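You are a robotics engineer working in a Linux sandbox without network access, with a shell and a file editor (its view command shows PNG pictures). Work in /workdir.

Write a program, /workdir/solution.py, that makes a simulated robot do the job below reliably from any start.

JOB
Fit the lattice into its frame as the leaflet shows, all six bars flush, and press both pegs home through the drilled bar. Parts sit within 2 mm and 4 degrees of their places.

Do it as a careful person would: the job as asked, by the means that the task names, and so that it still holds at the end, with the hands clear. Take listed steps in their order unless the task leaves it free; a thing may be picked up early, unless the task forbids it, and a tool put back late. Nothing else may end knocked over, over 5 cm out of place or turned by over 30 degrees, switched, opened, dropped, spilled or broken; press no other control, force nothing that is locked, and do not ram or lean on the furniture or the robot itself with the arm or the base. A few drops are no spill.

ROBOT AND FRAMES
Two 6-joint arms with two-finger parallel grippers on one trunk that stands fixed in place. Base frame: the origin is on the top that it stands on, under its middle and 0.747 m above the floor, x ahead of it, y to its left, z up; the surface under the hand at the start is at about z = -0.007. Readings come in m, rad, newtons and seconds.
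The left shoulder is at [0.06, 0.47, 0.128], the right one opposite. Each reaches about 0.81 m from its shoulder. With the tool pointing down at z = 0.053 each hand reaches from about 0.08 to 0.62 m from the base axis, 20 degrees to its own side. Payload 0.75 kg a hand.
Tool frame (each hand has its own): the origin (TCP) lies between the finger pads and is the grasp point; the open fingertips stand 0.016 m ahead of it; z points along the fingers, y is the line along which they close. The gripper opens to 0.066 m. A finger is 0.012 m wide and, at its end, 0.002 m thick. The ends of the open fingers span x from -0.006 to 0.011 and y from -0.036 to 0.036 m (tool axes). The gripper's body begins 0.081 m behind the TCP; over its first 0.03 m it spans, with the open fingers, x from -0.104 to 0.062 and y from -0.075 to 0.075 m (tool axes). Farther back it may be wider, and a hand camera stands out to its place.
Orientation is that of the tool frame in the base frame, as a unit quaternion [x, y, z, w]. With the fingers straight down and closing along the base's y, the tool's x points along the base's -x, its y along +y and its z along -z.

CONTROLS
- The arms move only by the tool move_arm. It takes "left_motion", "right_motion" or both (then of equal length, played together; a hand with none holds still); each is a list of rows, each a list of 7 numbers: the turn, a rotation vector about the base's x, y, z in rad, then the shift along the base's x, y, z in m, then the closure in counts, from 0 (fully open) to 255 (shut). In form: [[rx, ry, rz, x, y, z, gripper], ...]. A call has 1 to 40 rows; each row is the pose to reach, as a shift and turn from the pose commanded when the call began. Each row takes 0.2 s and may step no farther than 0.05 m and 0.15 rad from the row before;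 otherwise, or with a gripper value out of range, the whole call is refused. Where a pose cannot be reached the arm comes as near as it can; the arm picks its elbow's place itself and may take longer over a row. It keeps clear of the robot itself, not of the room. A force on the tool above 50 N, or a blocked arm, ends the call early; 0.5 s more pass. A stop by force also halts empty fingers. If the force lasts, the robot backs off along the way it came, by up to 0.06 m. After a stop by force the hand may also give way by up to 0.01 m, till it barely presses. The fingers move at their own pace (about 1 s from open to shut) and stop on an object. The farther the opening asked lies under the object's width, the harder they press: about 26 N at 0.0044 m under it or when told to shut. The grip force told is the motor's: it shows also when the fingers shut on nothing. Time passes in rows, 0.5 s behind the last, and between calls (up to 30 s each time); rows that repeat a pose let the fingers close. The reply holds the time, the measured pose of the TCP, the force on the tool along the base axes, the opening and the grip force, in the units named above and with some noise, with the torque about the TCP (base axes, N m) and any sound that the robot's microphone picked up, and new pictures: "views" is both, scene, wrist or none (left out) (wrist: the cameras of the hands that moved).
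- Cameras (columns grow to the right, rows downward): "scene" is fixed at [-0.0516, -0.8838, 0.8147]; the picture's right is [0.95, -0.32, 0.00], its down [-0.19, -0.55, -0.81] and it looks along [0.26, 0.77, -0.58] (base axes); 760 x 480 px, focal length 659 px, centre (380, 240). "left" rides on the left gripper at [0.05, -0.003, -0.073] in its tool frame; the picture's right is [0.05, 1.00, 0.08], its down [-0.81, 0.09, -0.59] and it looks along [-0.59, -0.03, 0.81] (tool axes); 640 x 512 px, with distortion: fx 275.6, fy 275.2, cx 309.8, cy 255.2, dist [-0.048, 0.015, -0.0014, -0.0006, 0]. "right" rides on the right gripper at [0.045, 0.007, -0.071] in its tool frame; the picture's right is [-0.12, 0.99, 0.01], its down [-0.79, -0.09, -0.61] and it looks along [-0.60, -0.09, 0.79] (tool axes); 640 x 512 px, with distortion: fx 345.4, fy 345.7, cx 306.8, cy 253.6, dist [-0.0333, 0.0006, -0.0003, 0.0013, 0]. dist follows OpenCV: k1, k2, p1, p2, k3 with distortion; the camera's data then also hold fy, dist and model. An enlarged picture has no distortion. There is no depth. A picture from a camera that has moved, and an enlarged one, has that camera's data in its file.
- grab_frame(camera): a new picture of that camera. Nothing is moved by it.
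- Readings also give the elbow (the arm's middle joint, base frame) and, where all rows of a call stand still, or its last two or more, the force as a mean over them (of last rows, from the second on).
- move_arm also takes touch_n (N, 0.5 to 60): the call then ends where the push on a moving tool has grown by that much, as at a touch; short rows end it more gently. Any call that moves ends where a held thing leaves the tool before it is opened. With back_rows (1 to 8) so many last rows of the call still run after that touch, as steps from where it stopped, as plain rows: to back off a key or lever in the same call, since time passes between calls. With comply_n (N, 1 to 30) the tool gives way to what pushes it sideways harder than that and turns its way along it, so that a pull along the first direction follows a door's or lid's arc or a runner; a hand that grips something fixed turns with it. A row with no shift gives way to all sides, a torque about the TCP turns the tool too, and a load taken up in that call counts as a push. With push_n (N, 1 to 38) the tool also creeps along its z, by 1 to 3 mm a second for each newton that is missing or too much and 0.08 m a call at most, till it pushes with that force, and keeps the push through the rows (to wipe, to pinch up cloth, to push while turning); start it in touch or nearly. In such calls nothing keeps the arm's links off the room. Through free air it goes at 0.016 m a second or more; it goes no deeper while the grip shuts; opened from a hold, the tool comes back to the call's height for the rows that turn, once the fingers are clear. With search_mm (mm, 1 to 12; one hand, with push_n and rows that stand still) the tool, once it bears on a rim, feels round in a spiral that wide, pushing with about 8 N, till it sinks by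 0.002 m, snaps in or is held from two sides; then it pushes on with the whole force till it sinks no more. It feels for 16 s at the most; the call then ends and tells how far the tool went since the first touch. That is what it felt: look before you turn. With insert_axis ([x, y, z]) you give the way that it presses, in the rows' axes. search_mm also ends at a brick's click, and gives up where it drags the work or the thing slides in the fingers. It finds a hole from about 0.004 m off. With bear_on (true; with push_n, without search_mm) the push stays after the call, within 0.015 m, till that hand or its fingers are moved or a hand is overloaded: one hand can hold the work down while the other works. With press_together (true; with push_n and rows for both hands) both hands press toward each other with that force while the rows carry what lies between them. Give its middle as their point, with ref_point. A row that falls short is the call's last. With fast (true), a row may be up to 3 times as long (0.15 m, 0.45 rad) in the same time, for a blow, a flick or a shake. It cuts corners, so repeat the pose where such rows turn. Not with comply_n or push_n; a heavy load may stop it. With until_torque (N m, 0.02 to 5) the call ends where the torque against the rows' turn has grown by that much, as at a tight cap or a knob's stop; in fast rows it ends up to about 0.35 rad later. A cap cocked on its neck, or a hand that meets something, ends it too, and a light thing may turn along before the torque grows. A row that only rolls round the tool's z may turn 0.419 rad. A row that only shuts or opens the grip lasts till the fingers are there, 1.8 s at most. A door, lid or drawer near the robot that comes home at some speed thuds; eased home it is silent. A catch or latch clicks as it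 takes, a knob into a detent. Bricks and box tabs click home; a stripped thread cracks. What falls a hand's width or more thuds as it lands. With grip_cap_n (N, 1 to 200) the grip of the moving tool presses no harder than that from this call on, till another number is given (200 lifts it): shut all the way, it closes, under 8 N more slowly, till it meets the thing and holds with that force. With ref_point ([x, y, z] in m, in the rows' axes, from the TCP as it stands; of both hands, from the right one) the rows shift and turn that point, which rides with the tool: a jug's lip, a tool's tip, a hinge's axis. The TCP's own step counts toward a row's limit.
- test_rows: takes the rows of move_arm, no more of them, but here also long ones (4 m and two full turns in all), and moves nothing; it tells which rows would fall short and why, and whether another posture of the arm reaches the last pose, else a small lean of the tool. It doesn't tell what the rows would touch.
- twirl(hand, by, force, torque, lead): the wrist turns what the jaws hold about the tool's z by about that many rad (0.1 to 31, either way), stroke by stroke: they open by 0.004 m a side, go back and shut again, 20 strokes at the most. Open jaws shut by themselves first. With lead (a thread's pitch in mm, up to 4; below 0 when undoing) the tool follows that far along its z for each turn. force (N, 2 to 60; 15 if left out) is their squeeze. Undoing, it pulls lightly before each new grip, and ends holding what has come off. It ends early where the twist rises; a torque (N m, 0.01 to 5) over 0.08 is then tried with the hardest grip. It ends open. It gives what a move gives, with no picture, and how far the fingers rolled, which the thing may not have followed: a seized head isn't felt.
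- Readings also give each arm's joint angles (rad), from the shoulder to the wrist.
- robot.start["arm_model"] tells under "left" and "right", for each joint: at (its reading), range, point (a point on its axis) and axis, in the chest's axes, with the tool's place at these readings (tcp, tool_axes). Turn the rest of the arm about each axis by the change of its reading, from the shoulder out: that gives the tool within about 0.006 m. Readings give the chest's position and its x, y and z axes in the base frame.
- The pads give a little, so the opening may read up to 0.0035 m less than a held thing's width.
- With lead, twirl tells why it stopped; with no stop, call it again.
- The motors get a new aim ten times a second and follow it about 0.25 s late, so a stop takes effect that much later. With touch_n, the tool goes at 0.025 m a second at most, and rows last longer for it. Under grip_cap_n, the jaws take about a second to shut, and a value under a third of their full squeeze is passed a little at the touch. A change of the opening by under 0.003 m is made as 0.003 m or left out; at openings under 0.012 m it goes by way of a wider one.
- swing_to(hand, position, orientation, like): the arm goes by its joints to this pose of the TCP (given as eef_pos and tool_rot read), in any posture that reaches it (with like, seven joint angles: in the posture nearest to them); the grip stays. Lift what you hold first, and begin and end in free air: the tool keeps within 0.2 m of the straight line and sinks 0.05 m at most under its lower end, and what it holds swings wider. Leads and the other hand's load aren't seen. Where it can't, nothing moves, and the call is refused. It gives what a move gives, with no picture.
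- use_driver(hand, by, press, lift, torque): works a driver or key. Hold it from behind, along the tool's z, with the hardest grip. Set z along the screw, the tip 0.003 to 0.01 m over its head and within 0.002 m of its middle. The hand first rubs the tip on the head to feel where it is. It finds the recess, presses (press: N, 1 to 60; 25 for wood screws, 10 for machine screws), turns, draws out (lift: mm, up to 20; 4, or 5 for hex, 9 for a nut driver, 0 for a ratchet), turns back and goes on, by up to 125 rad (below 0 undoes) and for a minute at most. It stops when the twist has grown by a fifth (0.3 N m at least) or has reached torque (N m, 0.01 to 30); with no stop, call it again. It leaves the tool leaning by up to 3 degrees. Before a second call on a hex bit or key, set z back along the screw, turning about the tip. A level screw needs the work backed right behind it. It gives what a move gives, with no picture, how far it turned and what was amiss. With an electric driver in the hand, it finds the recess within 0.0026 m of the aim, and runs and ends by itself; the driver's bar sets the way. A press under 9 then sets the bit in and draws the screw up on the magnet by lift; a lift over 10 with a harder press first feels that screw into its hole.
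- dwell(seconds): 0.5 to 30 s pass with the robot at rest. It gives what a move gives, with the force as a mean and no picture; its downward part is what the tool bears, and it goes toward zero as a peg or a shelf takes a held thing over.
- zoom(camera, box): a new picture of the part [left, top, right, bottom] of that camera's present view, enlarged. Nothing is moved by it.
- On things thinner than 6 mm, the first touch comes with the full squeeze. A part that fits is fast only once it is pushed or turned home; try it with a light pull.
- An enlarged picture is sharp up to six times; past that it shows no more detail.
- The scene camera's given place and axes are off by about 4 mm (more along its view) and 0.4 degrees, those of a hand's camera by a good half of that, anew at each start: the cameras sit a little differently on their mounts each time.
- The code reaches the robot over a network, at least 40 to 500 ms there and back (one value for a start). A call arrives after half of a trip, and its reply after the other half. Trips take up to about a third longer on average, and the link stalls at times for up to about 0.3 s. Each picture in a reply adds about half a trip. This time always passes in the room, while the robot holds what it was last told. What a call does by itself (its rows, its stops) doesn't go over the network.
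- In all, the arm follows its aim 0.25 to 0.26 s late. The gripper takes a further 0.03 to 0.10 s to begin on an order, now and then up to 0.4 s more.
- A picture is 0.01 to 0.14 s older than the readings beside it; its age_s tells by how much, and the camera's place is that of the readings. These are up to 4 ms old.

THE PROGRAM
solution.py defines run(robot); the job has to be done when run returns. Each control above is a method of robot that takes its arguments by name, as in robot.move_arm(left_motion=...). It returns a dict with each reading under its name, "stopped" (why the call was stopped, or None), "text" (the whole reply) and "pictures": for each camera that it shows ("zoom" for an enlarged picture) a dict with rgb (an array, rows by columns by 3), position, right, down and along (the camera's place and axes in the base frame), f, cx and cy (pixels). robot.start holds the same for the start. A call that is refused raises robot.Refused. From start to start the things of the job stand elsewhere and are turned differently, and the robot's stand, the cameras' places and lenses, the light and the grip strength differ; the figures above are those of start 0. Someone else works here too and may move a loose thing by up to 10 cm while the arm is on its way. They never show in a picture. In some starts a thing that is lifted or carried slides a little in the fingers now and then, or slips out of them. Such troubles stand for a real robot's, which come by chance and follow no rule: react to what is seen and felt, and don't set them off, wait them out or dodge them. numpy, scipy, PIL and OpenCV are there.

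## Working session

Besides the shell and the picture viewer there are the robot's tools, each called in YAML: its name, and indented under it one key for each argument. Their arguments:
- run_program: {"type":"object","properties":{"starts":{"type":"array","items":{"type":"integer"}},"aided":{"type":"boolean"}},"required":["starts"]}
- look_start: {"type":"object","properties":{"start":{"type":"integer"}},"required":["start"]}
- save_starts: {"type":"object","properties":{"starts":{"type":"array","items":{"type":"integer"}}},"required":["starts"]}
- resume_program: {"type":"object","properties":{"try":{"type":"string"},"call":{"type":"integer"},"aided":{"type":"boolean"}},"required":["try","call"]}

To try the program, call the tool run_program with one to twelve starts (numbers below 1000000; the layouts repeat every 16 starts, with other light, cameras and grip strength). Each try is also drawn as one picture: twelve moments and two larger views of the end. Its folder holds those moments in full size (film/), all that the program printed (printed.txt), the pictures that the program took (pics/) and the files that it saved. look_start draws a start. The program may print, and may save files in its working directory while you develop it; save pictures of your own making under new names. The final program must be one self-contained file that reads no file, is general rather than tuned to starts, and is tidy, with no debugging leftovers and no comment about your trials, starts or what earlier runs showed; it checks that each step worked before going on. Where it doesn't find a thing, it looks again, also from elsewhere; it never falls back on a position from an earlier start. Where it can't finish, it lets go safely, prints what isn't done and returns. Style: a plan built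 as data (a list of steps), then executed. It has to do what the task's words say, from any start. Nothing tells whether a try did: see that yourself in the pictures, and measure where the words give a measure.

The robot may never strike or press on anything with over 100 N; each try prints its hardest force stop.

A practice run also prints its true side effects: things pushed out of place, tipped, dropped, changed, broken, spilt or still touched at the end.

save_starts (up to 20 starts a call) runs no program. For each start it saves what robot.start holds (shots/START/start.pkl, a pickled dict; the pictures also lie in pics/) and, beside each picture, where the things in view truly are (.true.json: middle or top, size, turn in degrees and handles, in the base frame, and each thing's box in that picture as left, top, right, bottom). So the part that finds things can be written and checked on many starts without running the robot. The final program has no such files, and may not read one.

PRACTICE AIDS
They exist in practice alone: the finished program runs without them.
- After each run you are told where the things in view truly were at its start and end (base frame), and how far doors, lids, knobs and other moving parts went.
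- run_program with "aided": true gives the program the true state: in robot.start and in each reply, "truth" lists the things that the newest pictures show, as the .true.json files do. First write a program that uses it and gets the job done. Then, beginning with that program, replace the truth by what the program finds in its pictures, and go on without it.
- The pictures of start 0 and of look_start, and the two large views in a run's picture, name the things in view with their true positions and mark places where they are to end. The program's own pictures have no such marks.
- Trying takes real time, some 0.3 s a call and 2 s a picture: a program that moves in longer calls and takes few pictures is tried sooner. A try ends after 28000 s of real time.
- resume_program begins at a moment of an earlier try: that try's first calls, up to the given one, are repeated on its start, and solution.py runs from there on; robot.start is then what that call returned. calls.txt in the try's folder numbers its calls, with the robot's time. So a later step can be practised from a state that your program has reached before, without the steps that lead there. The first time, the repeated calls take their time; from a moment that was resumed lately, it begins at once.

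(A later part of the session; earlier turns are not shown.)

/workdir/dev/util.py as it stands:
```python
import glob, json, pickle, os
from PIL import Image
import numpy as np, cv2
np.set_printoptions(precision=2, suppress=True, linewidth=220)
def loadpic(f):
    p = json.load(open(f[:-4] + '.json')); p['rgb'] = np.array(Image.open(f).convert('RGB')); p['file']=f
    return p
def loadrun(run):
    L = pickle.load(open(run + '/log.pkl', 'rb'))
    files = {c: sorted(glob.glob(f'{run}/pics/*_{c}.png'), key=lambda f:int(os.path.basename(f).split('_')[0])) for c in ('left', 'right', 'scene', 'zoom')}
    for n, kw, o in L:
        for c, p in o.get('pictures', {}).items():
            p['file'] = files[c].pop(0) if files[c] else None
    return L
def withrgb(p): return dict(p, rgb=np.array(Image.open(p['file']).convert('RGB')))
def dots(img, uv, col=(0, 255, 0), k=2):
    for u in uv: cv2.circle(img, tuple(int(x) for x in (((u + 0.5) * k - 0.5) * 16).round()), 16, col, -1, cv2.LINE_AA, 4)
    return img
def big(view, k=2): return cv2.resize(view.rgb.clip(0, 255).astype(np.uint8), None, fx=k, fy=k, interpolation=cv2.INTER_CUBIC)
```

```bash
cd /workdir && cat src/a_geo.py src/b_vis.py
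```

```text
"""Fits a six-bar lattice into its frame and pegs it.

The hand cameras map the table and calibrate both arms against the frame. Every part is then
measured from close by, picked, measured again in the hand, seated and checked in a picture.
"""
import contextlib
import itertools
from collections import namedtuple

import cv2
import numpy as np
from scipy.spatial.transform import Rotation

# Proportions of the kit, as fractions of the frame's side. The side itself is measured.
WIDTH, HEIGHT, RAIL, SPACING, NOTCH, LAP = 0.0634, 0.0975, 0.0761, 0.229, 0.0652, 0.0768
UPPER_CUT, LOWER_CUT = 0.0483, 0.0499
HOLE_AT, HOLE_RADIUS, PEG_RADIUS, PEG_LENGTH = 0.462, 0.0168, 0.016, 0.144
BLOCK, PEG_AT, PEG_FOOT = (0.339, 0.153, 0.085), 0.085, 0.0425

BARS = ('pale', 'brown', 'drilled')
TOPPLED, UPTURNED = 'toppled ', 'upturned '  # put before the kind of a bar that lies on its side, or upside down
STATES = ('', TOPPLED, UPTURNED)
NAMES = {state + kind: f'{state}{kind} bar' for state in STATES for kind in BARS}
NAMES.update(peg='peg', block='peg block', frame='frame')


class Trouble(Exception):
    """A step did not work out."""


def cheapest(options):
    """Of tuples that begin with a cost, the one that costs least."""
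    return min(options, key=lambda option: option[0])


def best_first(matches):
    """Tuples that begin with a rating, from the highest down."""
    return sorted(matches, key=lambda match: -match[0])


# ---------------------------------------------------------------- poses (4 x 4 matrices)

def turn(vector):
    return cv2.Rodrigues(np.asarray(vector, float))[0]


def turn_of(R):
    return Rotation.from_matrix(R).as_rotvec()


def pose(R, p=(0, 0, 0)):
    T = np.eye(4)
    T[:3, :3], T[:3, 3] = R, p
    return T


def flat(x, y, z, yaw=0.0):
    return pose(turn([0, 0, yaw]), [x, y, z])


def inv(T):
    return pose(T[:3, :3].T, -T[:3, :3].T @ T[:3, 3])


def apply(T, points):
    return np.asarray(points) @ T[:3, :3].T + T[:3, 3]


def shifted(T, shift):
    return pose(T[:3, :3], T[:3, 3] + shift)


def raised(T, dz):
    return shifted(T, [0, 0, dz])


def nudged(T, step):
    """T after a shift step[:3] and a turn step[3:] about its own origin, both in base axes."""
    return pose(turn(step[3:]) @ T[:3, :3], T[:3, 3] + step[:3])


def about(point, vector):
    """The motion that turns about a point."""
    return pose(turn(vector), point - turn(vector) @ point)


def gap(A, B):
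    """The step that nudges B to A."""
    return np.r_[A[:3, 3] - B[:3, 3], turn_of(A[:3, :3] @ B[:3, :3].T)]


def yaw_of(T):
    return np.arctan2(-T[0, 1], T[1, 1])


def roll_of(T):
    return np.arctan2(T[2, 1], T[2, 2])


def unrolled(T):
    return T @ pose(turn([-roll_of(T), 0, 0]))


def wrap(angle, period=2 * np.pi):
    return (angle + period / 2) % period - period / 2


def norm(v):
    return np.linalg.norm(v, axis=-1)


def unit(v):
    return v / (norm(v)[..., None] + 1e-12)


def hand_turn(yaw, lean=0.0):
    """A hand that points down, its camera looking along yaw, its fingers swung that way by lean."""
    return turn([0, 0, yaw]) @ turn([0, -lean, 0]) @ np.diag([-1.0, 1.0, -1.0])


# ---------------------------------------------------------------- seeing

LIGHT = np.array([0.3, 0.35, 0.35])
RED = np.array([1.0, -0.4, -0.6])
WARM = LIGHT + 2 * RED
BROWN = np.array([0.85, -0.5, -0.5])


class View:
    """A picture with its camera model."""

    def __init__(self, picture):
        self.rgb = np.asarray(picture['rgb'])[..., :3].astype(np.float32)
        axes = np.column_stack([picture['right'], picture['down'], picture['along']])
        self.pose = pose(Rotation.from_matrix(axes).as_matrix(), picture['position'])
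        self.focal = np.array([picture['f'], picture.get('fy', picture['f'])])
        self.centre = np.array([picture['cx'], picture['cy']]) - 0.5
        self.dist = np.asarray(picture.get('dist', np.zeros(5)), float)
        self.size = np.array(self.rgb.shape[1::-1])
        self.arm = self.joints = None
        soft = cv2.GaussianBlur(self.rgb, (0, 0), 1.0)
        top = soft.max(2)
        black = (top < 0.36 * np.percentile(top, 75)) & (top - soft.min(2) < 8 + 0.25 * top)
        black = cv2.morphologyEx(black.astype(np.uint8), cv2.MORPH_OPEN, np.ones((7, 7)))
        self.robot_mask = black.astype(np.float32)

    def mask(self, corners, covered):
        """Notes whether the robot covers what lies within these corners."""
        outline = np.linspace(corners, np.roll(corners, -1, 0), 8, axis=1).reshape(-1, 3)
        cv2.fillPoly(self.robot_mask, [self.project(outline).astype(np.int32)], int(covered))

    def project(self, points):
        local = apply(inv(self.pose), points)
        depth = np.maximum(local[..., 2], 1e-3)
        x, y = local[..., 0] / depth, local[..., 1] / depth
        k1, k2, p1, p2, k3 = self.dist
        r = np.minimum(x * x + y * y, 3.0)
        near = r < 3.0
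        u = x * k + near * (2 * p1 * x * y + p2 * (r + 2 * x * x))
        v = y * k + near * (2 * p2 * x * y + p1 * (r + 2 * y * y))
        return np.stack([u, v], -1) * self.focal + self.centre

    def sample(self, uv, image=None):
        image = self.rgb if image is None else image
        where = uv.reshape(len(uv), -1, 2).astype(np.float32)
        values = cv2.remap(image, where, None, cv2.INTER_LINEAR, borderMode=cv2.BORDER_REPLICATE)
        return values.reshape(uv.shape[:-1] + image.shape[2:])

    def shows(self, uv):
        """Which pixels lie in the picture and are not covered by the robot."""
        return ((uv > 2) & (uv < self.size - 3)).all(-1) & (self.sample(uv, self.robot_mask) < 0.3)


class Timber:
    """A box with box-shaped cuts and round holes. Its top stands out from its surroundings by the tint."""

    def __init__(self, size, cuts, holes, tint):
        self.half, self.tint = np.array(size) / 2, tint
        cuts = np.clip(np.reshape(cuts, (-1, 2, 3)), -self.half, self.half)
        ticks = [np.unique(np.r_[-h, h, cuts[..., a].ravel()].round(9)) for a, h in enumerate(self.half)]
        middles = np.stack(np.meshgrid(*[(t[1:] + t[:-1]) / 2 for t in ticks], indexing='ij'), -1)
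        solid = np.ones(middles.shape[:3], bool)
        for low, high in cuts:
            solid &= ~((middles > low) & (middles < high)).all(-1)
        self.boxes = np.array([[[ticks[a][cell[a] + e] for a in range(3)] for e in (0, 1)]
                               for cell in np.argwhere(solid)])
        self.tops = self.boxes[self.boxes[:, 1, 2] > self.half[2] - 1e-6]
        self.top_points = self.tops.mean(1) * [1, 1, 0] + [0, 0, self.half[2]]
        rows, axis = [], np.eye(3)
        for a, b, c in ((0, 1, 2), (1, 2, 0), (2, 0, 1)):
            cells = np.pad(solid, 1).transpose(a, b, c)
            for i, j, k in np.ndindex(len(ticks[a]) - 1, len(ticks[b]), len(ticks[c])):
                around = cells[i + 1, j:j + 2, k:k + 2]
                if around.sum() != 1:
                    continue
                out_b, out_c = 1 - 2 * np.argwhere(around)[0]
                low, high = ticks[a][i:i + 2]
                count = max(14 if a == 1 and abs(ticks[0][k]) == ticks[0][-1] else 1, round((high - low) / 0.003))
                for s in low + (np.arange(count) + 0.5) * (high - low) / count:
                    point = s * axis[a] + ticks[b][j] * axis[b] + ticks[c][k] * axis[c]
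                    rows.append([point, axis[a], out_b * axis[b], out_c * axis[c]])
        for (x, radius), angle in itertools.product(holes, np.arange(14) * np.pi / 7):
            outward, along, up = turn([0, 0, angle])
            rows.append([radius * outward + [x, 0, self.half[2]], along, up, -outward])
        self.rim = np.array(rows).transpose(1, 0, 2)

    def hides(self, T, view, points):
        """Which of the points this piece covers in the view."""
        points = apply(inv(T), points)
        ray = apply(inv(T), view.pose[:3, 3]) - points
        scale = norm(ray)[:, None] / np.where(np.abs(ray) < 1e-9, 1e-9, ray)
        enter, leave = 0.0003, norm(ray)[:, None]
        for a in range(3):
            t0, t1 = [(self.boxes[None, :, e, a] - points[:, a, None]) * scale[:, a, None] for e in (0, 1)]
            enter, leave = np.maximum(enter, np.minimum(t0, t1)), np.minimum(leave, np.maximum(t0, t1))
        return (leave > enter).any(1)

    def edges(self, T, view):
        """Edge points that face the camera, each with its direction, its inner side and its tint."""
        points, along, one, two = self.rim @ T[:3, :3].T
        points = points + T[:3, 3]
        ray = unit(view.pose[:3, 3] - points)
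        a, b = (ray * one).sum(1), (ray * two).sum(1)
        swap = (b + 2 * (two[:, 2] > 0.7) * (b > 0) > a + 2 * (one[:, 2] > 0.7) * (a > 0))[:, None]
        face, inward = np.where(swap, two, one), -np.where(swap, one, two)
        top = face[:, 2] > 0.7
        keep = (np.maximum(a, b) > 0.12) & (inward[:, 2] < 0.7) & ~self.hides(T, view, points)
        return points[keep], along[keep], inward[keep], np.outer(top[keep], self.tint)


class Dowel:
    """A dark cylinder along its z axis."""

    def __init__(self, radius, length):
        self.half = np.array([radius, radius, length / 2])

    def edges(self, T, view):
        radius, _, half = self.half
        eye = apply(inv(T), view.pose[:3, 3])
        rows = [[[0, s * radius, z], [0, 0, 1], [0, -s, 0]]
                for s in (-1, 1) for z in np.linspace(-0.85, 0.85, 14) * half]
        for end, a in itertools.product((-1, 1), np.linspace(-1, 1, 7)):
            x, y = np.cos(a) * np.sign(half - end * eye[2]), np.sin(a)
            rows.append([[radius * x, radius * y, end * (half - 0.0004)], [-y, x, 0], [0, 0, -end]])
        facing = T @ flat(0, 0, 0, np.arctan2(eye[1], eye[0]))
        points, along, inward = np.array(rows).transpose(1, 0, 2) @ facing[:3, :3].T
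        return points + T[:3, 3], along, inward, np.tile(-LIGHT, (len(points), 1))


def make_shape(kind, side):
    """The model of one kind of part, for a frame of this side."""
    top, half = HEIGHT / 2, NOTCH / 2
    lines = (-SPACING, 0, SPACING)
    from_above = [[(x - half, -1, top - UPPER_CUT), (x + half, 1, 1)] for x in lines]
    from_below = [[(x - half, -1, -1), (x + half, 1, LOWER_CUT - top)] for x in lines]
    laps = [[(x - LAP, -1, -1), (x + LAP, 1, LOWER_CUT - top)] for x in (-0.5, 0.5)]
    if kind == 'peg':
        return Dowel(PEG_RADIUS * side, PEG_LENGTH * side)
    if kind == 'frame':
        window = [[(RAIL - 0.5, RAIL - 0.5, -1), (0.5 - RAIL, 0.5 - RAIL, 1)]]
        size, cuts = (1, 1, HEIGHT), window + from_above + np.array(from_above)[..., [1, 0, 2]].tolist()
    elif kind == 'block':
        size, cuts = BLOCK, []
    else:
        size, cuts = (1, WIDTH, HEIGHT), laps + (from_above if 'pale' in kind else from_below)
    if kind.startswith(TOPPLED):
        size, cuts = [np.array(x)[..., [0, 2, 1]] for x in (size, cuts)]
    if kind.startswith(UPTURNED):
        cuts = np.sort(np.array(cuts) * [1, 1, -1], axis=1)
    holes = [(x, HOLE_RADIUS) for x in (-HOLE_AT, HOLE_AT) if kind == 'drilled']
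    tint = LIGHT if kind == 'frame' or 'pale' in kind else WARM
    return Timber(*[np.array(x) * side for x in (size, cuts, holes)], tint)


Fit = namedtuple('Fit', 'pose support count cov')


def edge_hits(view, uv, tangent, normal, tint, reach):
    """The three strongest colour steps across each edge point: offsets in pixels, and strengths."""
    step = 0.5 if reach < 8 else 1.0
    s = np.arange(-np.ceil(reach) - 2, np.ceil(reach) + 2.01, step)
    line = uv[:, None] + s[:, None] * normal[:, None]
    profile = view.sample(line[:, :, None] + np.linspace(-1, 1, 5)[:, None] * tangent[:, None, None]).mean(2)
    x = np.arange(-2, 2.01, step)
    kernel = x * np.exp(-x * x)
    slope = cv2.filter2D(profile, -1, kernel[None] / (kernel @ x), borderType=cv2.BORDER_REPLICATE)
    size = np.sqrt((slope * slope).mean(2) + 2 * slope.var(2))
    fitting = ((slope / (profile + 12) * tint[:, None]).sum(2) >= 0) & view.shows(line + 2 * normal[:, None])
    a, b, c = size[:, :-2], size[:, 1:-1], size[:, 2:]
    peaks = np.where((b > a) & (b >= c) & (b > 2.5) & (np.abs(s[1:-1]) <= reach) & fitting[:, 1:-1], b, 0)
    offsets = s[1:-1] + step * 0.5 * (a - c) / np.minimum(a - 2 * b + c, -1e-6)
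    best = np.argsort(-peaks, 1)[:, :3]
    strength = np.take_along_axis(peaks, best, 1)
    strength *= strength > 0.25 * strength[:, :1]
    return np.where(strength > 0, np.take_along_axis(offsets, best, 1), 0), strength


def edge_evidence(shape, T, view, others, reach, tinted):
    """For each edge point in view: its motion with the pose, nearby hits, and its search range."""
    points, along, inward, tint = shape.edges(T, view)
    uv = view.project(points)
    keep = ((uv > 2) & (uv < view.size - 3)).all(1)
    for other, place in others:
        keep &= ~other.hides(place, view, points + 0.0004 * (unit(view.pose[:3, 3] - points) - inward) - [0, 0, 0.0008])
    if keep.sum() < 3:
        return None
    points, along, inward, tint, uv = [x[keep] for x in (points, along, inward, tint, uv)]
    tangent = view.project(points + 0.0009 * along) - uv
    normal = unit(tangent[:, ::-1] * [1, -1])
    normal *= np.sign(((view.project(points + 0.001 * inward) - uv) * normal).sum(1) + 1e-9)[:, None]
    motion = np.stack([((view.project(points + 1e-5 * e) - uv) * normal).sum(1) / 1e-5 for e in np.eye(3)], 1)
    ranges = np.maximum(reach * norm(motion), 1.8)
    offsets, strength = edge_hits(view, uv, tangent, normal, tint * tinted, np.percentile(ranges, 80))
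    motion = np.c_[motion, np.cross(points - T[:3, 3], motion)]
    return motion, offsets, strength / (strength + 6), ranges, view.shows(uv + 2 * normal)


def fit(shape, T, views, spread, others=(), reach=0.004, tinted=True):
    """Lays the shape's edges onto the pictures' edges.

    spread is how far the pose may be off, in the shape's own axes; others are the (shape, pose)
    pairs that may cover it. The support is the share of its visible edge points that were found.
    """
    first, axes = T, np.kron(np.eye(2), T[:3, :3])
    prior = axes @ np.diag(np.asarray(spread, float) ** -2) @ axes.T
    for width in [w for w in (0.008, 0.008, 0.006, 0.004, 0.003, 0.002, 0.001, 0.001) if w <= reach]:
        evidence = [e for e in (edge_evidence(shape, T, view, others, width, tinted) for view in views) if e]
        if not evidence:
            return Fit(T, 0.0, 0, np.linalg.inv(prior))
        motion, offsets, trust, ranges, shown = [np.concatenate(x) for x in zip(*evidence)]
        step, pull, index = np.zeros(6), prior @ gap(first, T), np.arange(len(motion))
        for share in (0.6, 0.5, 0.4, 0.3, 0.3, 0.3):
            sigma = share * ranges
            likely = trust * np.exp(-0.5 * ((offsets - (motion @ step)[:, None]) / sigma[:, None]) ** 2)
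            weight = likely.max(1) / (2 * sigma) ** 2
            information = motion.T @ (motion * weight[:, None]) + prior
            step = np.linalg.solve(information, motion.T @ (weight * offsets[index, likely.argmax(1)]) + pull)
        T = nudged(T, step)
    found = likely.max(1) > 0.1
    return Fit(T, found.sum() / max((shown | found).sum(), 8), found.sum(), np.linalg.inv(information))


def merit(found):
    return found.support * min(1, found.count / 30)


def lengthwise(T, span):
    """Poses along T's length, up to span either way, the nearest first."""
    return [T @ flat(x, 0, 0) for x in sorted(np.arange(-span, span + 0.001, 0.005).round(3), key=abs)]


def fit_along(shape, T, views, spread, others=(), span=0.025):
    """The best of several fits along the shape's length, where its long edges give no hold."""
    T = fit(shape, T, views, spread, others, reach=0.006).pose
    return max((fit(shape, S, views, spread, others, reach=0.003) for S in lengthwise(T, span)), key=merit)


def darkness(views, point, radius, cover=None):
    """How much darker a spot on a level face is than the wood round it: near 1 for a hole."""
    ring = np.array([[np.cos(a), np.sin(a), 0] for a in np.arange(8) * np.pi / 4]) * radius
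    values = []
    for view in views:
        uv = view.project(point + np.array([0.4 * ring, 1.6 * ring]))
        steep = unit(view.pose[:3, 3] - point)[2] > 0.75
        if steep and view.shows(uv[1]).all() and not (cover and cover[0].hides(cover[1], view, point[None])[0]):
            inner, outer = np.median(view.sample(uv)[..., 0], axis=1)
            values.append(1 - inner / max(inner, outer, 1))
    return np.mean(values) if values else 0.0


def brownness(points, views):
    """How red and dark these points look."""
    pixels = [(view, view.project(points)) for view in views]
    colours = np.concatenate([view.sample(uv)[view.shows(uv)] for view, uv in pixels])
    return np.median(np.log(colours + 12) @ BROWN) if len(colours) else -np.inf


class Chart:
    """Pictures laid onto a level plane, as if seen from straight above."""
    CELL = 0.002

    def __init__(self, views, z, low, high):
        self.z, self.low, self.layers = z, low, []
        x, y = [np.arange(a, b, self.CELL) for a, b in zip(low, high)]
        grid = np.stack(np.broadcast_arrays(x[None], y[:, None], z), -1)
        for view in views:
            uv = view.project(grid)
            shown = cv2.erode(view.shows(uv).astype(np.uint8), np.ones((5, 5)))
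            weight = shown * unit(view.pose[:3, 3] - grid)[..., 2] ** 8
            self.layers.append((cv2.GaussianBlur(np.log(view.sample(uv) + 12), (0, 0), 0.9), weight))

    def inflow(self, tint):
        """Summed over a patch, this tells how steadily the tint grows across the patch's outline."""
        total = 0
        for colour, weight in self.layers:
            dy, dx = np.gradient(colour @ tint)
            size = np.hypot(dx, dy) + 0.04
            total = total - weight * (np.gradient(dx / size, axis=1) + np.gradient(dy / size, axis=0))
        return (total / (0.02 + sum(weight for _, weight in self.layers))).astype(np.float32)

    def matches(self, shape, count, span=180):
        """The (score, pose) pairs where the outline of the shape's top fits best."""
        r = int(norm(shape.half[:2]) / self.CELL) + 2
        stencil = np.zeros((8 * r + 1, 8 * r + 1), np.float32)
        for (x0, y0, _), (x1, y1, _) in np.round(shape.tops / self.CELL * 4 + 4 * r + 0.5).astype(int):
            stencil[y0:y1, x0:x1] = 1
        outline = sum(np.abs(np.diff(stencil, axis=a)).sum() for a in (0, 1)) / 4
        stencil, inflow = cv2.blur(stencil, (5, 5)) / outline, self.inflow(shape.tint)
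        best, yaws = np.full_like(inflow, -1), np.zeros_like(inflow)
        for degrees in range(-span // 2, span // 2, 2):
            warp = cv2.getRotationMatrix2D((4 * r, 4 * r), -degrees, 0.25) - [0, 0, 3 * r]
            kernel = cv2.warpAffine(stencil, warp, (2 * r + 1, 2 * r + 1))
            score = cv2.filter2D(inflow, -1, kernel, borderType=cv2.BORDER_CONSTANT)
            yaws[score > best] = np.radians(degrees)
            best = np.maximum(best, score)
        rows, columns = np.indices(best.shape) * self.CELL
        places, found = columns + self.low[0] + 1j * (rows + self.low[1]), []
        for _ in range(count):
            j = np.unravel_index(best.argmax(), best.shape)
            found.append((best[j], flat(places[j].real, places[j].imag, self.z - shape.half[2], yaws[j])))
            away = (places - places[j]) * np.exp(-1j * yaws[j])
            best[(np.abs(away.real) < shape.half[0]) & (np.abs(away.imag) < 1.5 * shape.half[1])] = -1
        return found
```

```bash
cd /workdir && cat src/c_arm.py; cat dev/log.py; cat dev/build.sh
```

```text
# ---------------------------------------------------------------- the arms

JOINTS = [0, 1, 3, 4, 5, 6]
SAG = np.array([0, 0.014, 0.02, 0, -0.004, 0])  # where the soft joints rest, against their command
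DRAG = np.array([0.004, 0.003, 0.008, 0.0015, 0.002, 0.003])  # how far friction holds them back
DRAG_BY_REACH = np.array([0, 0.03, 0, 0, 0, 0])
STIFFNESS = np.array([170, 170, 160, 80, 80, 80])  # N m per rad
FULL_OPENING, HAND_LENGTH, SHUT_FINGERTIP = 0.066, 0.2, 0.0185
FINGER = np.array([(0.004, y, z) for y, z in (
    (0.002, 0.018), (0.006, 0.018), (0.036, -0.017), (0.062, -0.02), (0.062, -0.062), (0.004, -0.062))])
BETWEEN_FINGERS = np.array([(0.004, -1, -0.062), (0.004, 1, -0.062), (0.004, 1, 0.06), (0.004, -1, 0.06)])
EASY_REACH, FULL_REACH = 0.52, 0.597  # from the shoulder to the wrist


class Arm:
    """One arm: its calibrated kinematics, and moves that allow for its sag and friction."""

    def __init__(self, robot, name):
        self.robot, self.name, self.sign = robot, name, 1 if name == 'left' else -1
        start = robot.start
        model, chest = start['arm_model'][name], np.array(start['chest position'])
        self.rest, self.range, points, axes = [np.array(model[key], float)[JOINTS]
                                               for key in ('at', 'range', 'point', 'axis')]
        self.points, self.axes = points + chest, unit(axes)
        self.shoulder = self.points[1]
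        self.tip = pose(Rotation.from_matrix(np.transpose(model['tool_axes'])).as_matrix(), model['tcp'] + chest)
        self.bias, self.mount, self.sag = np.zeros(6), np.zeros(6), SAG.copy()
        self.lens = inv(self.read_pose(start)) @ View(start['pictures'][name]).pose
        self.jaws, self.heard_snap = FULL_OPENING, False
        self.note(start)
        self.command = self.forward(self.joints - SAG)[0]

    def read_pose(self, reply):
        return pose(Rotation.from_quat(reply[self.name + '_tool_rot']).as_matrix(), reply[self.name + '_eef_pos'])

    def note(self, reply):
        """Takes in the readings of a reply, and its picture if it has one."""
        picture = reply.get('pictures', {}).get(self.name)
        self.view = View(picture) if picture else None
        read = self.view.pose @ inv(self.lens) if picture else self.read_pose(reply)
        self.joints = self.inverse(read, np.array(reply[self.name + '_joint angles'])[JOINTS])
        self.opening, self.force = reply[self.name + '_opening'], np.array(reply[self.name + '_ft_force'])
        self.heard_snap |= 'snap' in str(reply.get('heard'))
        if picture:
            half = self.opening / 2
            self.view.mask(apply(read, BETWEEN_FINGERS * [1, half + 0.002, 1]), False)
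            for side in (-1, 1):
                self.view.mask(apply(read, (FINGER + [0, half, 0]) * [1, side, 1]), True)
            self.view.arm, self.view.joints, self.view.pose = self, self.joints, self.camera(self.joints)[0]

    @property
    def tool(self):
        return self.forward(self.joints + self.bias)[0]

    def forward(self, joints):
        """The tool's pose at these joint angles, and how it moves with each."""
        R, t, axes, points = np.eye(3), np.zeros(3), [], []
        for axis, point, angle in zip(self.axes, self.points, joints - self.rest):
            axes.append(R @ axis)
            points.append(R @ point + t)
            R = R @ turn(axis * angle)
            t = points[-1] - R @ point
        T = pose(R, t) @ self.tip
        return T, np.hstack([np.cross(axes, T[:3, 3] - points), axes]).T

    def camera(self, joints):
        """The camera's true pose at these readings, and how it moves with bias and mount."""
        T, motion = self.forward(joints + self.bias)
        C = T @ nudged(self.lens, self.mount)
        motion[:3] += np.cross(motion[3:].T, C[:3, 3] - T[:3, 3]).T
        return C, np.hstack([motion, np.kron(np.eye(2), T[:3, :3])])

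    def wrist(self, T):
        """From the shoulder to the wrist."""
        return T[:3, 3] - HAND_LENGTH * T[:3, 2] - self.shoulder

    def bearings(self, T):
        """The way the arm points, and how far the hand is twisted against that."""
        x, y, _ = self.wrist(T)
        return np.arctan2(y, x), wrap(yaw_of(T) - np.arctan2(y, x))

    def inverse(self, T, joints=None):
        wrist = self.wrist(T)
        T = shifted(T, unit(wrist) * min(0, FULL_REACH + 0.006 - norm(wrist)))
        if joints is None:
            bearing, twist = self.bearings(T)
            bend = np.arccos(min(norm(wrist) / (FULL_REACH + 0.009), 0.98))
            slope, dip = np.arccos(unit(wrist)[2]), np.arctan2(T[:2, 2] @ unit(wrist[:2]), -T[2, 2])
            joints = np.array([-self.sign * bearing, slope - bend - 0.2, 2 * bend + 0.2, 0,
                               max(np.pi - dip - slope - bend, 0.4), self.sign * twist])
        for _ in range(25):
            reached, motion = self.forward(joints)
            step = np.linalg.solve(motion.T @ motion + 1e-6 * np.eye(6), motion.T @ gap(T, reached))
            joints = joints + step * 0.3 / max(np.abs(step).max(), 0.3)
            joints[2] = max(joints[2], 0.25)
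            if np.abs(step).max() < 1e-3:
                break
        return joints

    def strain(self, T):
        """How awkward a pose is for this arm; infinite where it is out of reach."""
        reach = norm(self.wrist(T))
        if reach > FULL_REACH or norm(self.wrist(T)[:2]) < 0.105:
            return np.inf
        joints = self.inverse(T)
        if joints[4] < 0.3 or (joints < self.range[:, 0] + 0.12).any() or (joints > self.range[:, 1] - 0.12).any():
            return np.inf
        return (max(0, reach - EASY_REACH) / 0.06) ** 3 + (joints[5] / 3) ** 2 + 4 * max(0, 0.8 - joints[4]) ** 2

    def line(self, A, B, step):
        """Poses on the straight way from A to B, the hand twisting the way that the wrist allows."""
        a, b = sum(self.bearings(A)), sum(self.bearings(B))
        lean = turn([0, 0, -a]) @ A[:3, :3]
        tilt = turn_of(turn([0, 0, -b]) @ B[:3, :3] @ lean.T)
        shift = B[:3, 3] - A[:3, 3]
        count = int(max(norm(shift), np.hypot(b - a, norm(tilt)) / 3.5) / step) + 1
        return [pose(turn([0, 0, a + (b - a) * s]) @ turn(tilt * s) @ lean, A[:3, 3] + shift * s)
                for s in np.arange(1, count + 1) / count]

    def play(self, commands, **options):
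        """Sends commanded poses as rows, split so as to keep within the limits of a row and a call."""
        commands = list(commands)
        closure = float(np.clip(255 * (1 - self.jaws / FULL_OPENING), 0, 255))
        while commands:
            rows, last = [], self.command
            while commands and len(rows) < 40 and norm(gap(last, self.command)[3:]) < 2.8:
                step = gap(commands[0], last)
                parts = np.ceil(max(norm(step[:3]) / 0.048, norm(step[3:]) / 0.13))
                last = nudged(last, step / parts) if parts > 1 else commands.pop(0)
                rows.append(np.roll(gap(last, self.command), 3).tolist() + [closure])
            reply = self.robot.move_arm(**{self.name + '_motion': rows}, **({} if commands else options))
            self.command = last
            self.note(reply)
            if reply['stopped']:
                self.sag, self.command = SAG.copy(), self.forward(self.joints - SAG)[0]
                raise Trouble(f"the {self.name} arm stopped: {reply['stopped']}")

    def go(self, *goals, step=0.03, touching=False, push=0, look=False):
        """Moves through true tool poses, then presses down with up to push newtons.

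        In free air it learns the joints' sag from where they end.
        """
        joints = self.joints + self.bias
        drag = DRAG + DRAG_BY_REACH * max(0, norm((goals[-1][:3, 3] - self.shoulder)[:2]) - 0.24)
        lead = np.clip((self.inverse(self.command, self.joints) - self.joints + self.sag) / drag, -1, 1)
        gain = 1 if norm(gap(goals[-1], self.tool)[:3]) > 0.012 else 0.6
        travel, commands = np.zeros(6), []
        for A, B in zip((self.tool,) + goals, goals):
            for T in self.line(A, B, step):
                change = self.inverse(T, joints) - joints
                joints = joints + change
                lead, travel = np.clip(lead + change / 0.001, -1, 1), np.clip(travel + change / 0.005, -1, 1)
                aim = joints - self.bias - self.sag + drag * lead
                commands.append(self.forward(aim)[0])
        give = -self.forward(joints)[1][2] / STIFFNESS
        commands += [self.forward(aim + give * force)[0] for force in np.arange(push, 0, -1.5)[::-1]]
        self.play(commands + commands[-1:] * (2 * look), **({'views': 'wrist'} if look else {}))
        if not (touching or push or self.force[2] > 14):
            lag = self.joints - aim
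            sag = np.where(np.abs(travel) > 0.99, lag + drag * travel, np.clip(self.sag, lag - drag, lag + drag))
            self.sag = self.sag + gain * (sag - self.sag)
            if np.abs(self.sag - SAG).max() > 0.15:
                self.sag, self.command = SAG.copy(), self.forward(self.joints - SAG)[0]
        return self.view

    def bear_down(self, force):
        """Presses down by this many newtons more."""
        aim, give = self.inverse(self.command, self.joints), -self.forward(self.joints)[1][2] / STIFFNESS
        self.play([self.forward(aim + give * force * share)[0] for share in (0.25, 0.5, 0.75, 1)])

    def press(self, force, done):
        """Bears down harder and harder, up to this force, till done() is true or the arm stops."""
        with contextlib.suppress(Trouble):
            for _ in range(force // 3 + 2):
                if done() or self.force[2] > force:
                    break
                self.bear_down(3)
                say('bear', round(self.tool[2, 3] * 1e3, 1), self.force)

    def steer(self, goal, point):
        """The goal, tilted about a point so that the fine wrist joints make the sideways correction."""
        error = (self.wrist(self.tool) - self.wrist(goal)) * [1, 1, 0]
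        lever = self.wrist(goal) + self.shoulder - point
        tilt = np.clip(np.cross([0, 0, 1], error) / lever[2], -0.025, 0.025)
        return about(point, tilt) @ goal

    def grip(self, opening):
        self.jaws = opening
        self.play([self.command] * 2)

    def holds(self):
        """Whether something keeps the fingers from shutting."""
        self.play([self.command] * 4)
        return self.jaws == 0 and self.opening > 0.003


def calibrate(arms, sightings, frame, side):
    """Finds the joints' and cameras' offsets, with the frame's pose and side, from sightings of it.

    A sighting holds a view, the frame's pose in that camera for a side of 1, and its covariance.
    """
    spread = np.r_[np.tile([0.03] * 6 + [0.003] * 3 + [0.004] * 3, 2), np.ones(5)]
    wobble = np.diag([0.0005 ** 2] * 3 + [0.002 ** 2] * 3)
    for _ in range(5):
        offsets = np.concatenate([np.r_[arm.bias, arm.mount] for arm in arms] + [np.zeros(5)])
        information, pull = np.diag(spread ** -2), -offsets / spread ** 2
        for view, seen, cov in sightings:
            camera, camera_motion = view.arm.camera(view.joints)
            T = camera @ pose(seen[:3, :3], seen[:3, 3] * side)
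            ray, lever, motion = T[:3, 3] - camera[:3, 3], np.eye(6), np.zeros((6, 29))
            lever[:3, 3:] = np.cross(np.eye(3), ray).T
            first = 12 * arms.index(view.arm)
            motion[:, first:first + 12] = lever @ camera_motion
            motion[[0, 1, 2, 5], [24, 25, 26, 27]] = -1
            motion[:3, 28] = ray
            error, weight = gap(T, frame), np.linalg.inv(cov + lever @ wobble @ lever.T)
            weight /= 1 + error @ weight @ error / 20
            information += motion.T @ weight @ motion
            pull -= motion.T @ weight @ error
        step = np.linalg.solve(information, pull)
        for arm, part in zip(arms, step[:24].reshape(2, 2, 6)):
            arm.bias, arm.mount = arm.bias + part[0], arm.mount + part[1]
        frame, side = nudged(frame, np.r_[step[24:27], 0, 0, step[27]]), side * (1 + step[28])
    return frame, side
import pickle, numpy as np
class Logged:
    def __init__(self, robot):
        self._r = robot; self.start = robot.start; self.Refused = robot.Refused
        self.log = [('start', {}, self._strip(robot.start))]
    def _strip(self, r):
        o = {k: v for k, v in r.items() if k != 'pictures'}
        o['pictures'] = {c: {k: v for k, v in p.items() if k != 'rgb'} for c, p in r.get('pictures', {}).items()}
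        return o
    def note(self, tag, **kw):
        self.log.append(('note', dict(tag=tag, **kw), {}))
    def save(self):
        pickle.dump(self.log, open('log.pkl', 'wb'))
    def __getattr__(self, name):
        f = getattr(self._r, name)
        def g(**kw):
            try:
                r = f(**kw)
            except self.Refused as e:
                self.log.append((name, kw, {'refused': str(e)})); raise
            self.log.append((name, kw, self._strip(r)))
            return r
        return g
cd /workdir; cat src/[a-z]_*.py $1 dev/log.py dev/wrap.py > solution.py; python3 -m py_compile solution.py
```

```bash
cd /workdir && cat dev/wrap.py; grep -n "plan peg" runs/048_start166/trace.txt; n=$(grep -n "plan peg" runs/048_start166/trace.txt | head -1 | cut -d: -f1); tail -n +$n runs/048_start166/trace.txt | cut -c1-220
```

```text
import traceback
_LOG = None
def say(tag, *a):
    if _LOG is not None:
        _LOG.note(tag, args=[tuple(x) if isinstance(x, tuple) else str(x) if isinstance(x, Exception) else x for x in a])
    f = lambda x: np.array2string(np.asarray(x, float), precision=2 if np.abs(x).max() < 2 else 1, suppress_small=True, max_line_width=200, separator=',').replace(' ', '') if isinstance(x, np.ndarray) and x.size else str(x)
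    if a and isinstance(a[0], Fit):
        d = gap(inv(a[1]) @ a[0].pose, np.eye(4)) * 1e3
        s = '%.2f/%d %s' % (a[0].support, a[0].count, f(d.round(1)))
    elif tag == 'side': s = str(a[0])
    else: s = ' '.join(f(x) for x in a)
    line = '%d %s %s' % (sum(n != 'note' for n, _, _ in _LOG.log) - 1 if _LOG else 0, tag, s)
    if _LOG is None: print(line)
    else: open('trace.txt', 'a').write(line + '\n')
_run = run
def run(robot):
    global _LOG
    _LOG = Logged(robot)
    try:
        _run(_LOG)
    except Exception:
        print(traceback.format_exc()[-300:])
    finally:
        _LOG.save()
136:141 plan peg left 0.18 18.0 [-1.3,-16.7]
174:178 plan peg left 0.24 18.0 [-0.3,-61.2]
141 plan peg left 0.18 18.0 [-1.3,-16.7]
142 block 1.00/78 [-1.5,1.8,-0.9,-0.7,-2.1,7.7]
142 peg 0.74/20 [0.1,-0.,0.,-1.3,0.,-0.]
143 block 0.87/78 [-0.3,0.1,-0.4,-0.2,-2.7,-3.4]
143 peg 0.89/24 [0.1,0.1,0.1,-0.3,0.5,0.]
145 grasp [1.4,-0.9,-0.1,-4.9,-5.4,-6.2]
146 width 5.9
148 frame 1.00/90 [-0.1,-0.6,-0.1,-0.1,-0.3,0.5]
148 held 0.88/37 [0.7,0.2,0.2,3.9,-18.4,-0.]
149 held 0.93/39 [0.5,0.1,-0.2,5.3,-18.3,0.]
149 frame 0.92/233 [0.,0.2,0.2,-0.4,0.2,0.9]
150 over [0.8,0.2,7.1]
151 over [-0.1,-0.6,6.4]
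152 over [-0.5,-1.,2.3]
153 over [-0.51,-0.25,1.87]
154 in [-0.1,-0.6,-8.2] [0.9,-0.6,2.7]
155 sunk [0.6,0.4,-15.9] [1.8,-2.8,7.9]
156 bear 38.3 [0.3,-1.7,8.1]
157 bear 35.1 [1.6,-3.7,7.8]
158 bear 33.2 [2.8,-3.2,11.]
159 bear 33.1 [0.3,-1.7,13.8]
160 bear 33.0 [1.8,-4.1,21.2]
161 bear 33.0 [2.4,-3.1,21.8]
162 bear 32.9 [2.,-5.4,29.4]
163 bear 32.9 [2.3,-4.6,30.1]
164 bear 32.8 [3.6,-5.4,37.4]
167 plan press left 0.77 0.0
168 frame 0.79/504 [-0.4,0.7,0.2,1.3,0.1,7.5]
168 dark 0.49
168 peg 0.74/17 [-0.4,0.6,7.7,-45.,-30.9,0.2]
169 frame 0.75/363 [0.2,-0.1,0.1,0.7,-0.7,0.3]
170 above [-0.5,0.4,12.7,1.3,0.7,-1.4]
171 above [0.,-0.2,8.5,1.3,0.7,-1.5]
172 above [0.6,-0.8,4.7,1.3,0.7,-1.5]
173 above [0.2,1.3,3.8,11.,3.3,0.5]
174 above [-0.1,0.8,1.4,6.6,4.2,2.4]
176 bear 43.2 [-0.2,-1.1,9.5]
177 pressed [0.,0.,-1.66] [0.8,-1.2,17.8] True
178 plan peg left 0.24 18.0 [-0.3,-61.2]
179 block 1.00/78 [-0.1,-0.,0.5,-0.5,-1.4,-0.]
179 peg 0.78/21 [0.1,0.3,0.1,-1.1,0.6,0.]
180 block 0.92/48 [0.9,0.4,-1.6,-0.2,0.4,-2.1]
180 peg 0.89/24 [0.1,-0.,0.1,-0.1,0.5,-0.]
182 grasp [-0.94,0.53,0.22,1.48,-1.26,0.35]
183 width 6.2
185 frame 0.83/374 [-0.5,1.7,-1.6,-0.5,-0.,-0.7]
185 held 0.93/39 [0.1,0.2,-0.5,-13.9,-9.7,-0.]
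186 held 0.95/40 [0.2,0.1,-0.2,3.2,-7.4,-0.]
186 frame 0.85/357 [0.5,0.1,0.2,0.4,0.7,0.8]
187 over [-1.7,0.3,7.6]
188 over [-0.5,-0.,4.9]
189 over [-0.7,0.7,3.4]
190 over [-0.5,0.1,2.4]
191 in [1.4,-0.1,-8.4] [0.7,-0.7,3.6]
192 sunk [1.3,-0.5,-16.5] [0.,-0.6,7.3]
193 bear 37.6 [-0.2,0.5,5.8]
194 bear 35.7 [1.3,-2.1,7.2]
195 bear 34.0 [-0.5,-3.6,7.3]
196 bear 32.1 [-0.1,-2.8,10.7]
197 bear 32.0 [0.4,-2.7,21.1]
198 bear 31.9 [-1.,-3.2,21.3]
201 plan press left 0.0 0.0
202 frame 0.82/596 [-0.2,1.8,0.3,-2.6,-0.7,-11.2]
202 dark 0.28
202 peg 0.80/12 [-0.8,-0.4,0.2,25.8,-54.6,-0.]
203 frame 0.96/285 [0.3,-0.1,-0.1,-0.3,0.3,-0.2]
204 above [1.2,-0.9,12.3,-1.7,9.3,0.3]
205 above [-0.9,0.7,7.,-1.6,19.4,1.8]
206 above [-0.8,-0.2,4.7,-1.6,19.4,1.8]
208 bear 42.5 [1.7,-4.8,12.3]
209 pressed [0.,0.,-0.8] [0.4,-1.3,19.] True
211 frame 0.81/1394 [-0.8,-0.5,0.7,1.9,0.,-0.2]
211 CHECK 0.98/98 [-0.,0.,-0.3,-0.1,5.7,-0.1]
211 CHECK 0.95/145 [-0.1,0.1,0.5,-0.1,4.2,0.7]
211 CHECK 0.94/144 [0.,0.,0.6,0.,-0.1,0.6]
211 CHECK 0.95/125 [0.3,-0.1,0.3,0.,4.4,-0.6]
211 CHECK 0.83/105 [0.7,-0.,0.2,-0.,-1.,-0.]
211 CHECK 0.93/65 [-0.1,-0.,-0.9,0.,-8.2,-0.1]
212 DONE 
```

```bash
cd /workdir && cat dev/tr.py dev/env.py dev/show.py dev/mont.py dev/resume.py; ls runs/047_start166 runs/047_start166/pics | head -120; cat runs/047_start166/printed.txt
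```

```text
import sys,pickle
from collections import namedtuple
L=pickle.load(open(sys.argv[1]+'/log.pkl','rb')); k=-1; seen=set()
for n,kw,o in L:
    if n=='note': continue
    k+=1
    t=o.get('truth') or []; t=t if isinstance(t,list) else t['things']
    for x in t:
        if sys.argv[2] in x['name']:
            s=f"{x['name']} {x['centre']} yaw {x['yaw']} tilt {x['tilt']}"
            if s not in seen and int(sys.argv[3])<=k<=int(sys.argv[4]): print(k,s)
            seen.add(s)
import sys,time,glob; sys.path.insert(0,'/workdir/dev')
exec(''.join(open(f).read() for f in sorted(glob.glob('/workdir/src/[a-z]_*.py'))+['/workdir/dev/log.py','/workdir/dev/wrap.py']))
from util import *; from mont import mont; from lay import layout
class Fake: pass
def load(run):
    Lg=loadrun(run); r=Fake(); r.start=dict(Lg[0][2]); P=dict(r.start['pictures'])
    for n,kw,o in Lg[1:3]:
        if n=='grab_frame': P.update(o['pictures']); o['pictures']={}
    if Lg[1][0]=='grab_frame': r.start.update(Lg[3][2])
    r.start['pictures']={c:withrgb(p) for c,p in P.items()}
    job=Job(r); arms=job.arms; V=[]; k=0
    for n,kw,o in Lg[1:]:
        if n=='note' and kw['tag']=='side':
            for a,(b,m) in zip(arms,kw['args'][1]): a.bias,a.mount=b,m
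            job.L,job.FT=kw['args'][0],kw['args'][2]
    for n,kw,o in Lg[1:]:
        k+=n!='note'
        if n=='note' and V: V[-1].notes.append(kw)
        for a in arms:
            if a.name in o.get('pictures',{}):
                o=dict(o,pictures={a.name:withrgb(o['pictures'][a.name])}); a.note(o); V.append(a.view); a.view.call=k; a.view.tool=a.tool; a.view.notes=[]
    job.log=Lg
    return job,V
def loadcal(s,n='009'):
    job,V=load(f'runs/{n}_start{s}'); FT,L,c=pickle.load(open(f'runs/{n}_start{s}/cal.pkl','rb'))
    for a,(b,m) in zip(job.arms,c): a.bias,a.mount=b,m
    for v in V: v.pose=v.arm.camera(v.joints)[0]
    return job,V,FT,L
def overlay(v,items,k=2):
    im=big(v,k)
    for (sh,T),col in zip(items,[(0,255,0),(255,0,255),(0,200,255),(255,255,0)]*5): dots(im,v.project(sh.edges(T,v)[0]).clip(-999,2000),col,k)
    return im
def fakebench(L):
    b=Bench.__new__(Bench); b.side=L; b.height=HEIGHT*L; b.shapes={k:make_shape(k,L) for k in ('frame','pale','brown','drilled','block','peg')}
    b.filled=[Place(k,l) for k in('pale','brown','drilled') for l in LINES[k]]; b.loose,b.block,b.vacated=[],[],[]
    return b
def crop(v,p,r=40,k=4,pts=(),mask=False):
    c=v.project(p).round().astype(int); rgb=v.rgb.copy()
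    if mask: rgb[...,2]+=90*v.robot_mask
    im=cv2.getRectSubPix(rgb.clip(0,255).astype(np.uint8),(2*r+1,2*r+1),(float(c[0]),float(c[1]))); im=cv2.resize(im,None,fx=k,fy=k,interpolation=cv2.INTER_CUBIC)
    for P,col in zip(pts,[(0,255,0),(255,0,255),(0,200,255)]):
        for u in (v.project(P)-c+r+0.5)*k: cv2.circle(im,tuple(int(x) for x in u.clip(-99,9999)),0,col,1)
    return im
def sheet(ims,cols,f='v/m.png'):
    ims=list(ims)+[np.zeros_like(ims[0])]*(-len(ims)%cols)
    Image.fromarray(np.vstack([np.hstack(ims[i:i+cols]) for i in range(0,len(ims),cols)])).save(f)
from env import *
job,V=load(sys.argv[1]); L=job.L; calls=[int(x) for x in sys.argv[4:]]; ims=[]; kind='pale'
SH={k:make_shape(k,L) for k in ('frame','pale','brown','drilled','block','peg')}
for v in V:
    items=[]
    for n in v.notes:
        t=n['tag']
        if t in('bar','held','CHECK'): items.append((SH[kind],n['args'][0][0]))
        if t.lower() in('frame','block','peg') and isinstance(n['args'][0],tuple): items.append((SH[t.lower()],n['args'][0][0]))
        if t=='plan': kind=n['args'][0] if n['args'][0] in SH else 'peg'
    if v.call in calls:
        Image.fromarray(overlay(v,items,2)).save(f'v/a{v.call}.png'); ims.append(f'v/a{v.call}.png')
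os.system(f'python3 dev/mont.py v/m.png {sys.argv[2]} {sys.argv[3]} '+' '.join(ims))
import sys
from PIL import Image, ImageDraw
def mont(fs,out,cols=3,w=512):
    ims=[Image.open(f).convert('RGB') if isinstance(f,str) else Image.fromarray(f) for f in fs]
    h=max(int(i.height*w/i.width) for i in ims)
    M=Image.new('RGB',(cols*w,h*((len(ims)+cols-1)//cols)))
    for j,i in enumerate(ims):
        t=i.resize((w,int(i.height*w/i.width)),Image.LANCZOS)
        if isinstance(fs[j],str): ImageDraw.Draw(t).text((3,3),fs[j].split('/')[-1],fill=(255,255,0))
        M.paste(t,(w*(j%cols),h*(j//cols)))
    M.save(out)
if __name__=='__main__': mont(sys.argv[4:],sys.argv[1],int(sys.argv[2]),int(sys.argv[3]))

# practice only: for tries resumed after a slip, which have not seen where the bars lay
_free = Bench.free_spots
def _spots(self):
    self.vacated += [flat(0.29, 0.24, self.frame[2, 3], 0.17)]
    return _free(self)
Bench.free_spots = _spots
del PLAN[4:]
_init = Job.__init__
def _init2(self, robot):
    start = dict(robot.start); start['pictures'] = {}
    for name in ('left', 'right'):
        reply = robot.grab_frame(camera=name)
        start['pictures'].update(reply['pictures'])
    reply = robot.dwell(seconds=0.5)
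    start.update({k: v for k, v in reply.items() if k != 'pictures'})
    robot.start = start
    _init(self, robot)
Job.__init__ = _init2
runs/047_start166:
calls.txt
film
film.png
pics
printed.txt
solution.py

runs/047_start166/pics:
000_left.json
000_left.png
000_right.json
000_right.png
000_scene.json
000_scene.png
002_left.json
002_left.png
004_left.json
004_left.png
005_left.json
005_left.png
006_left.json
006_left.png
008_left.json
008_left.png
009_left.json
009_left.png
011_left.json
011_left.png
013_left.json
013_left.png
015_left.json
015_left.png
019_right.json
019_right.png
020_right.json
020_right.png
022_right.json
022_right.png
023_right.json
023_right.png
024_right.json
024_right.png
026_right.json
026_right.png
028_right.json
028_right.png
030_right.json
030_right.png
032_right.json
032_right.png
036_left.json
036_left.png
037_left.json
037_left.png
046_left.json
046_left.png
053_left.json
053_left.png
055_left.json
055_left.png
065_left.json
065_left.png
071_left.json
071_left.png
076_left.json
076_left.png
077_left.json
077_left.png
079_left.json
079_left.png
084_left.json
084_left.png
091_left.json
091_left.png
096_left.json
096_left.png
097_left.json
097_left.png
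098_left.json
098_left.png
104_left.json
104_left.png
109_left.json
109_left.png
114_left.json
114_left.png
115_left.json
115_left.png
116_left.json
116_left.png
122_left.json
122_left.png
128_left.json
128_left.png
132_left.json
132_left.png
134_right.json
134_right.png
136_right.json
136_right.png
141_right.json
141_right.png
149_right.json
149_right.png
154_right.json
154_right.png
155_right.json
155_right.png
156_right.json
156_right.png
173_left.json
173_left.png
174_left.json
174_left.png
178_left.json
178_left.png
179_left.json
179_left.png
180_left.json
Trying to fit the drilled bar: the drilled bar is not where it was
Trying to press the first peg home: the peg is no longer in its hole
Trying to set the second peg: no loose peg is seen
Trying to set the second peg: no loose peg is seen
Trying to set the second peg: no loose peg is seen
Trying to set the second peg: no loose peg is seen
Trying to set the second peg: no loose peg is seen
Trying to set the second peg: no loose peg is seen
Trying to set the second peg: no loose peg is seen
Not done: set the second peg; press the second peg home; check that all bars are flush
```

```bash
cd /workdir && sed -n 168,260p runs/047_start166/calls.txt | cut -c1-200; ls runs/047_start166/pics | grep png | tail -n +58 | head -50 | tr '\n' ' '
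```

```text
168 470.3 s move_arm
169 471.9 s move_arm
170 476.6 s move_arm
171 480.8 s move_arm
172 483.6 s move_arm
173 485.0 s move_arm
174 486.4 s move_arm
175 487.8 s move_arm
176 489.9 s move_arm
177 494.3 s move_arm
178 496.8 s move_arm
179 499.2 s move_arm
180 500.4 s move_arm
181 501.5 s move_arm
182 502.4 s move_arm
183 503.6 s move_arm
184 504.4 s move_arm
185 507.1 s move_arm
186 509.1 s move_arm
187 510.5 s move_arm
188 512.8 s move_arm
189 514.0 s move_arm
190 515.2 s move_arm
191 516.3 s move_arm
192 517.3 s move_arm
193 518.1 s move_arm
194 520.6 s move_arm
195 522.8 s move_arm
196 524.2 s move_arm
197 525.7 s move_arm
198 527.2 s move_arm
199 528.0 s move_arm
200 529.2 s move_arm
201 530.9 s move_arm
202 532.6 s move_arm
203 534.3 s move_arm
204 539.1 s move_arm
205 541.3 s move_arm
206 543.4 s move_arm
207 545.5 s move_arm
208 547.6 s move_arm
209 550.6 s move_arm
210 553.9 s move_arm
211 556.0 s move_arm
212 558.1 s move_arm
213 560.3 s move_arm
214 562.4 s move_arm
215 569.0 s move_arm
216 571.2 s move_arm
217 574.0 s move_arm
218 575.4 s move_arm
219 576.8 s move_arm
220 578.2 s move_arm
221 580.3 s move_arm
222 584.7 s move_arm
223 587.1 s move_arm
224 589.8 s move_arm
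225 591.0 s move_arm
226 592.0 s move_arm
227 594.9 s move_arm
228 596.9 s move_arm
229 598.2 s move_arm
230 602.4 s move_arm
231 603.6 s move_arm
232 604.6 s move_arm
233 605.9 s move_arm
234 607.0 s move_arm
235 608.1 s move_arm
236 610.5 s move_arm
237 612.5 s move_arm
238 614.0 s move_arm
239 620.6 s move_arm
240 621.9 s move_arm
241 622.9 s move_arm
242 624.0 s move_arm
243 626.8 s move_arm
244 628.8 s move_arm
245 630.3 s move_arm
246 631.7 s move_arm
247 632.7 s move_arm
248 633.9 s move_arm
249 635.6 s move_arm
250 637.7 s move_arm
251 639.9 s move_arm
252 642.3 s move_arm
253 643.6 s move_arm
254 644.6 s move_arm
255 646.7 s move_arm
256 648.1 s move_arm
257 650.0 s move_arm
258 651.4 s move_arm
259 652.2 s move_arm
260 653.5 s move_arm
183_left.png 185_right.png 186_right.png 187_right.png 188_right.png 189_right.png 192_left.png 193_left.png 198_left.png 204_left.png 208_left.png 209_left.png 210_left.png 216_left.png 217_left.png 226_left.png 242_left.png 244_left.png 245_left.png 246_left.png 247_left.png 249_left.png 251_right.png 252_right.png 253_right.png 254_right.png 255_right.png 257_left.png 258_left.png 264_left.png 265_left.png 271_left.png 281_left.png 293_left.png 294_left.png 306_left.png 307_left.png 308_left.png 309_left.png 310_left.png 312_right.png 314_right.png 315_right.png 316_right.png 317_right.png 320_left.png 321_left.png 322_left.png 323_left.png 324_left.png 
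```

```bash
cd /workdir && python3 dev/mont.py v/m.png 4 480 $(for n in 192 193 198 204 208 209 210 216 217 226 242 244; do echo runs/047_start166/pics/${n}_left.png; done) && cat runs/047_start166/pics/217_left.json | head -40
```

```text
{"position": [0.2637, 0.1888, 0.1284], "right": [0.1628, 0.9865, -0.0178], "down": [0.5368, -0.0734, 0.8404], "along": [0.8278, -0.1465, -0.5416], "f": 326.9, "cx": 325.0, "cy": 240.6, "fy": 327.0, "dist": [-0.0053, -0.0166, -0.0015, 0.0007, 0], "model": "radial", "age_s": 0.021}
```

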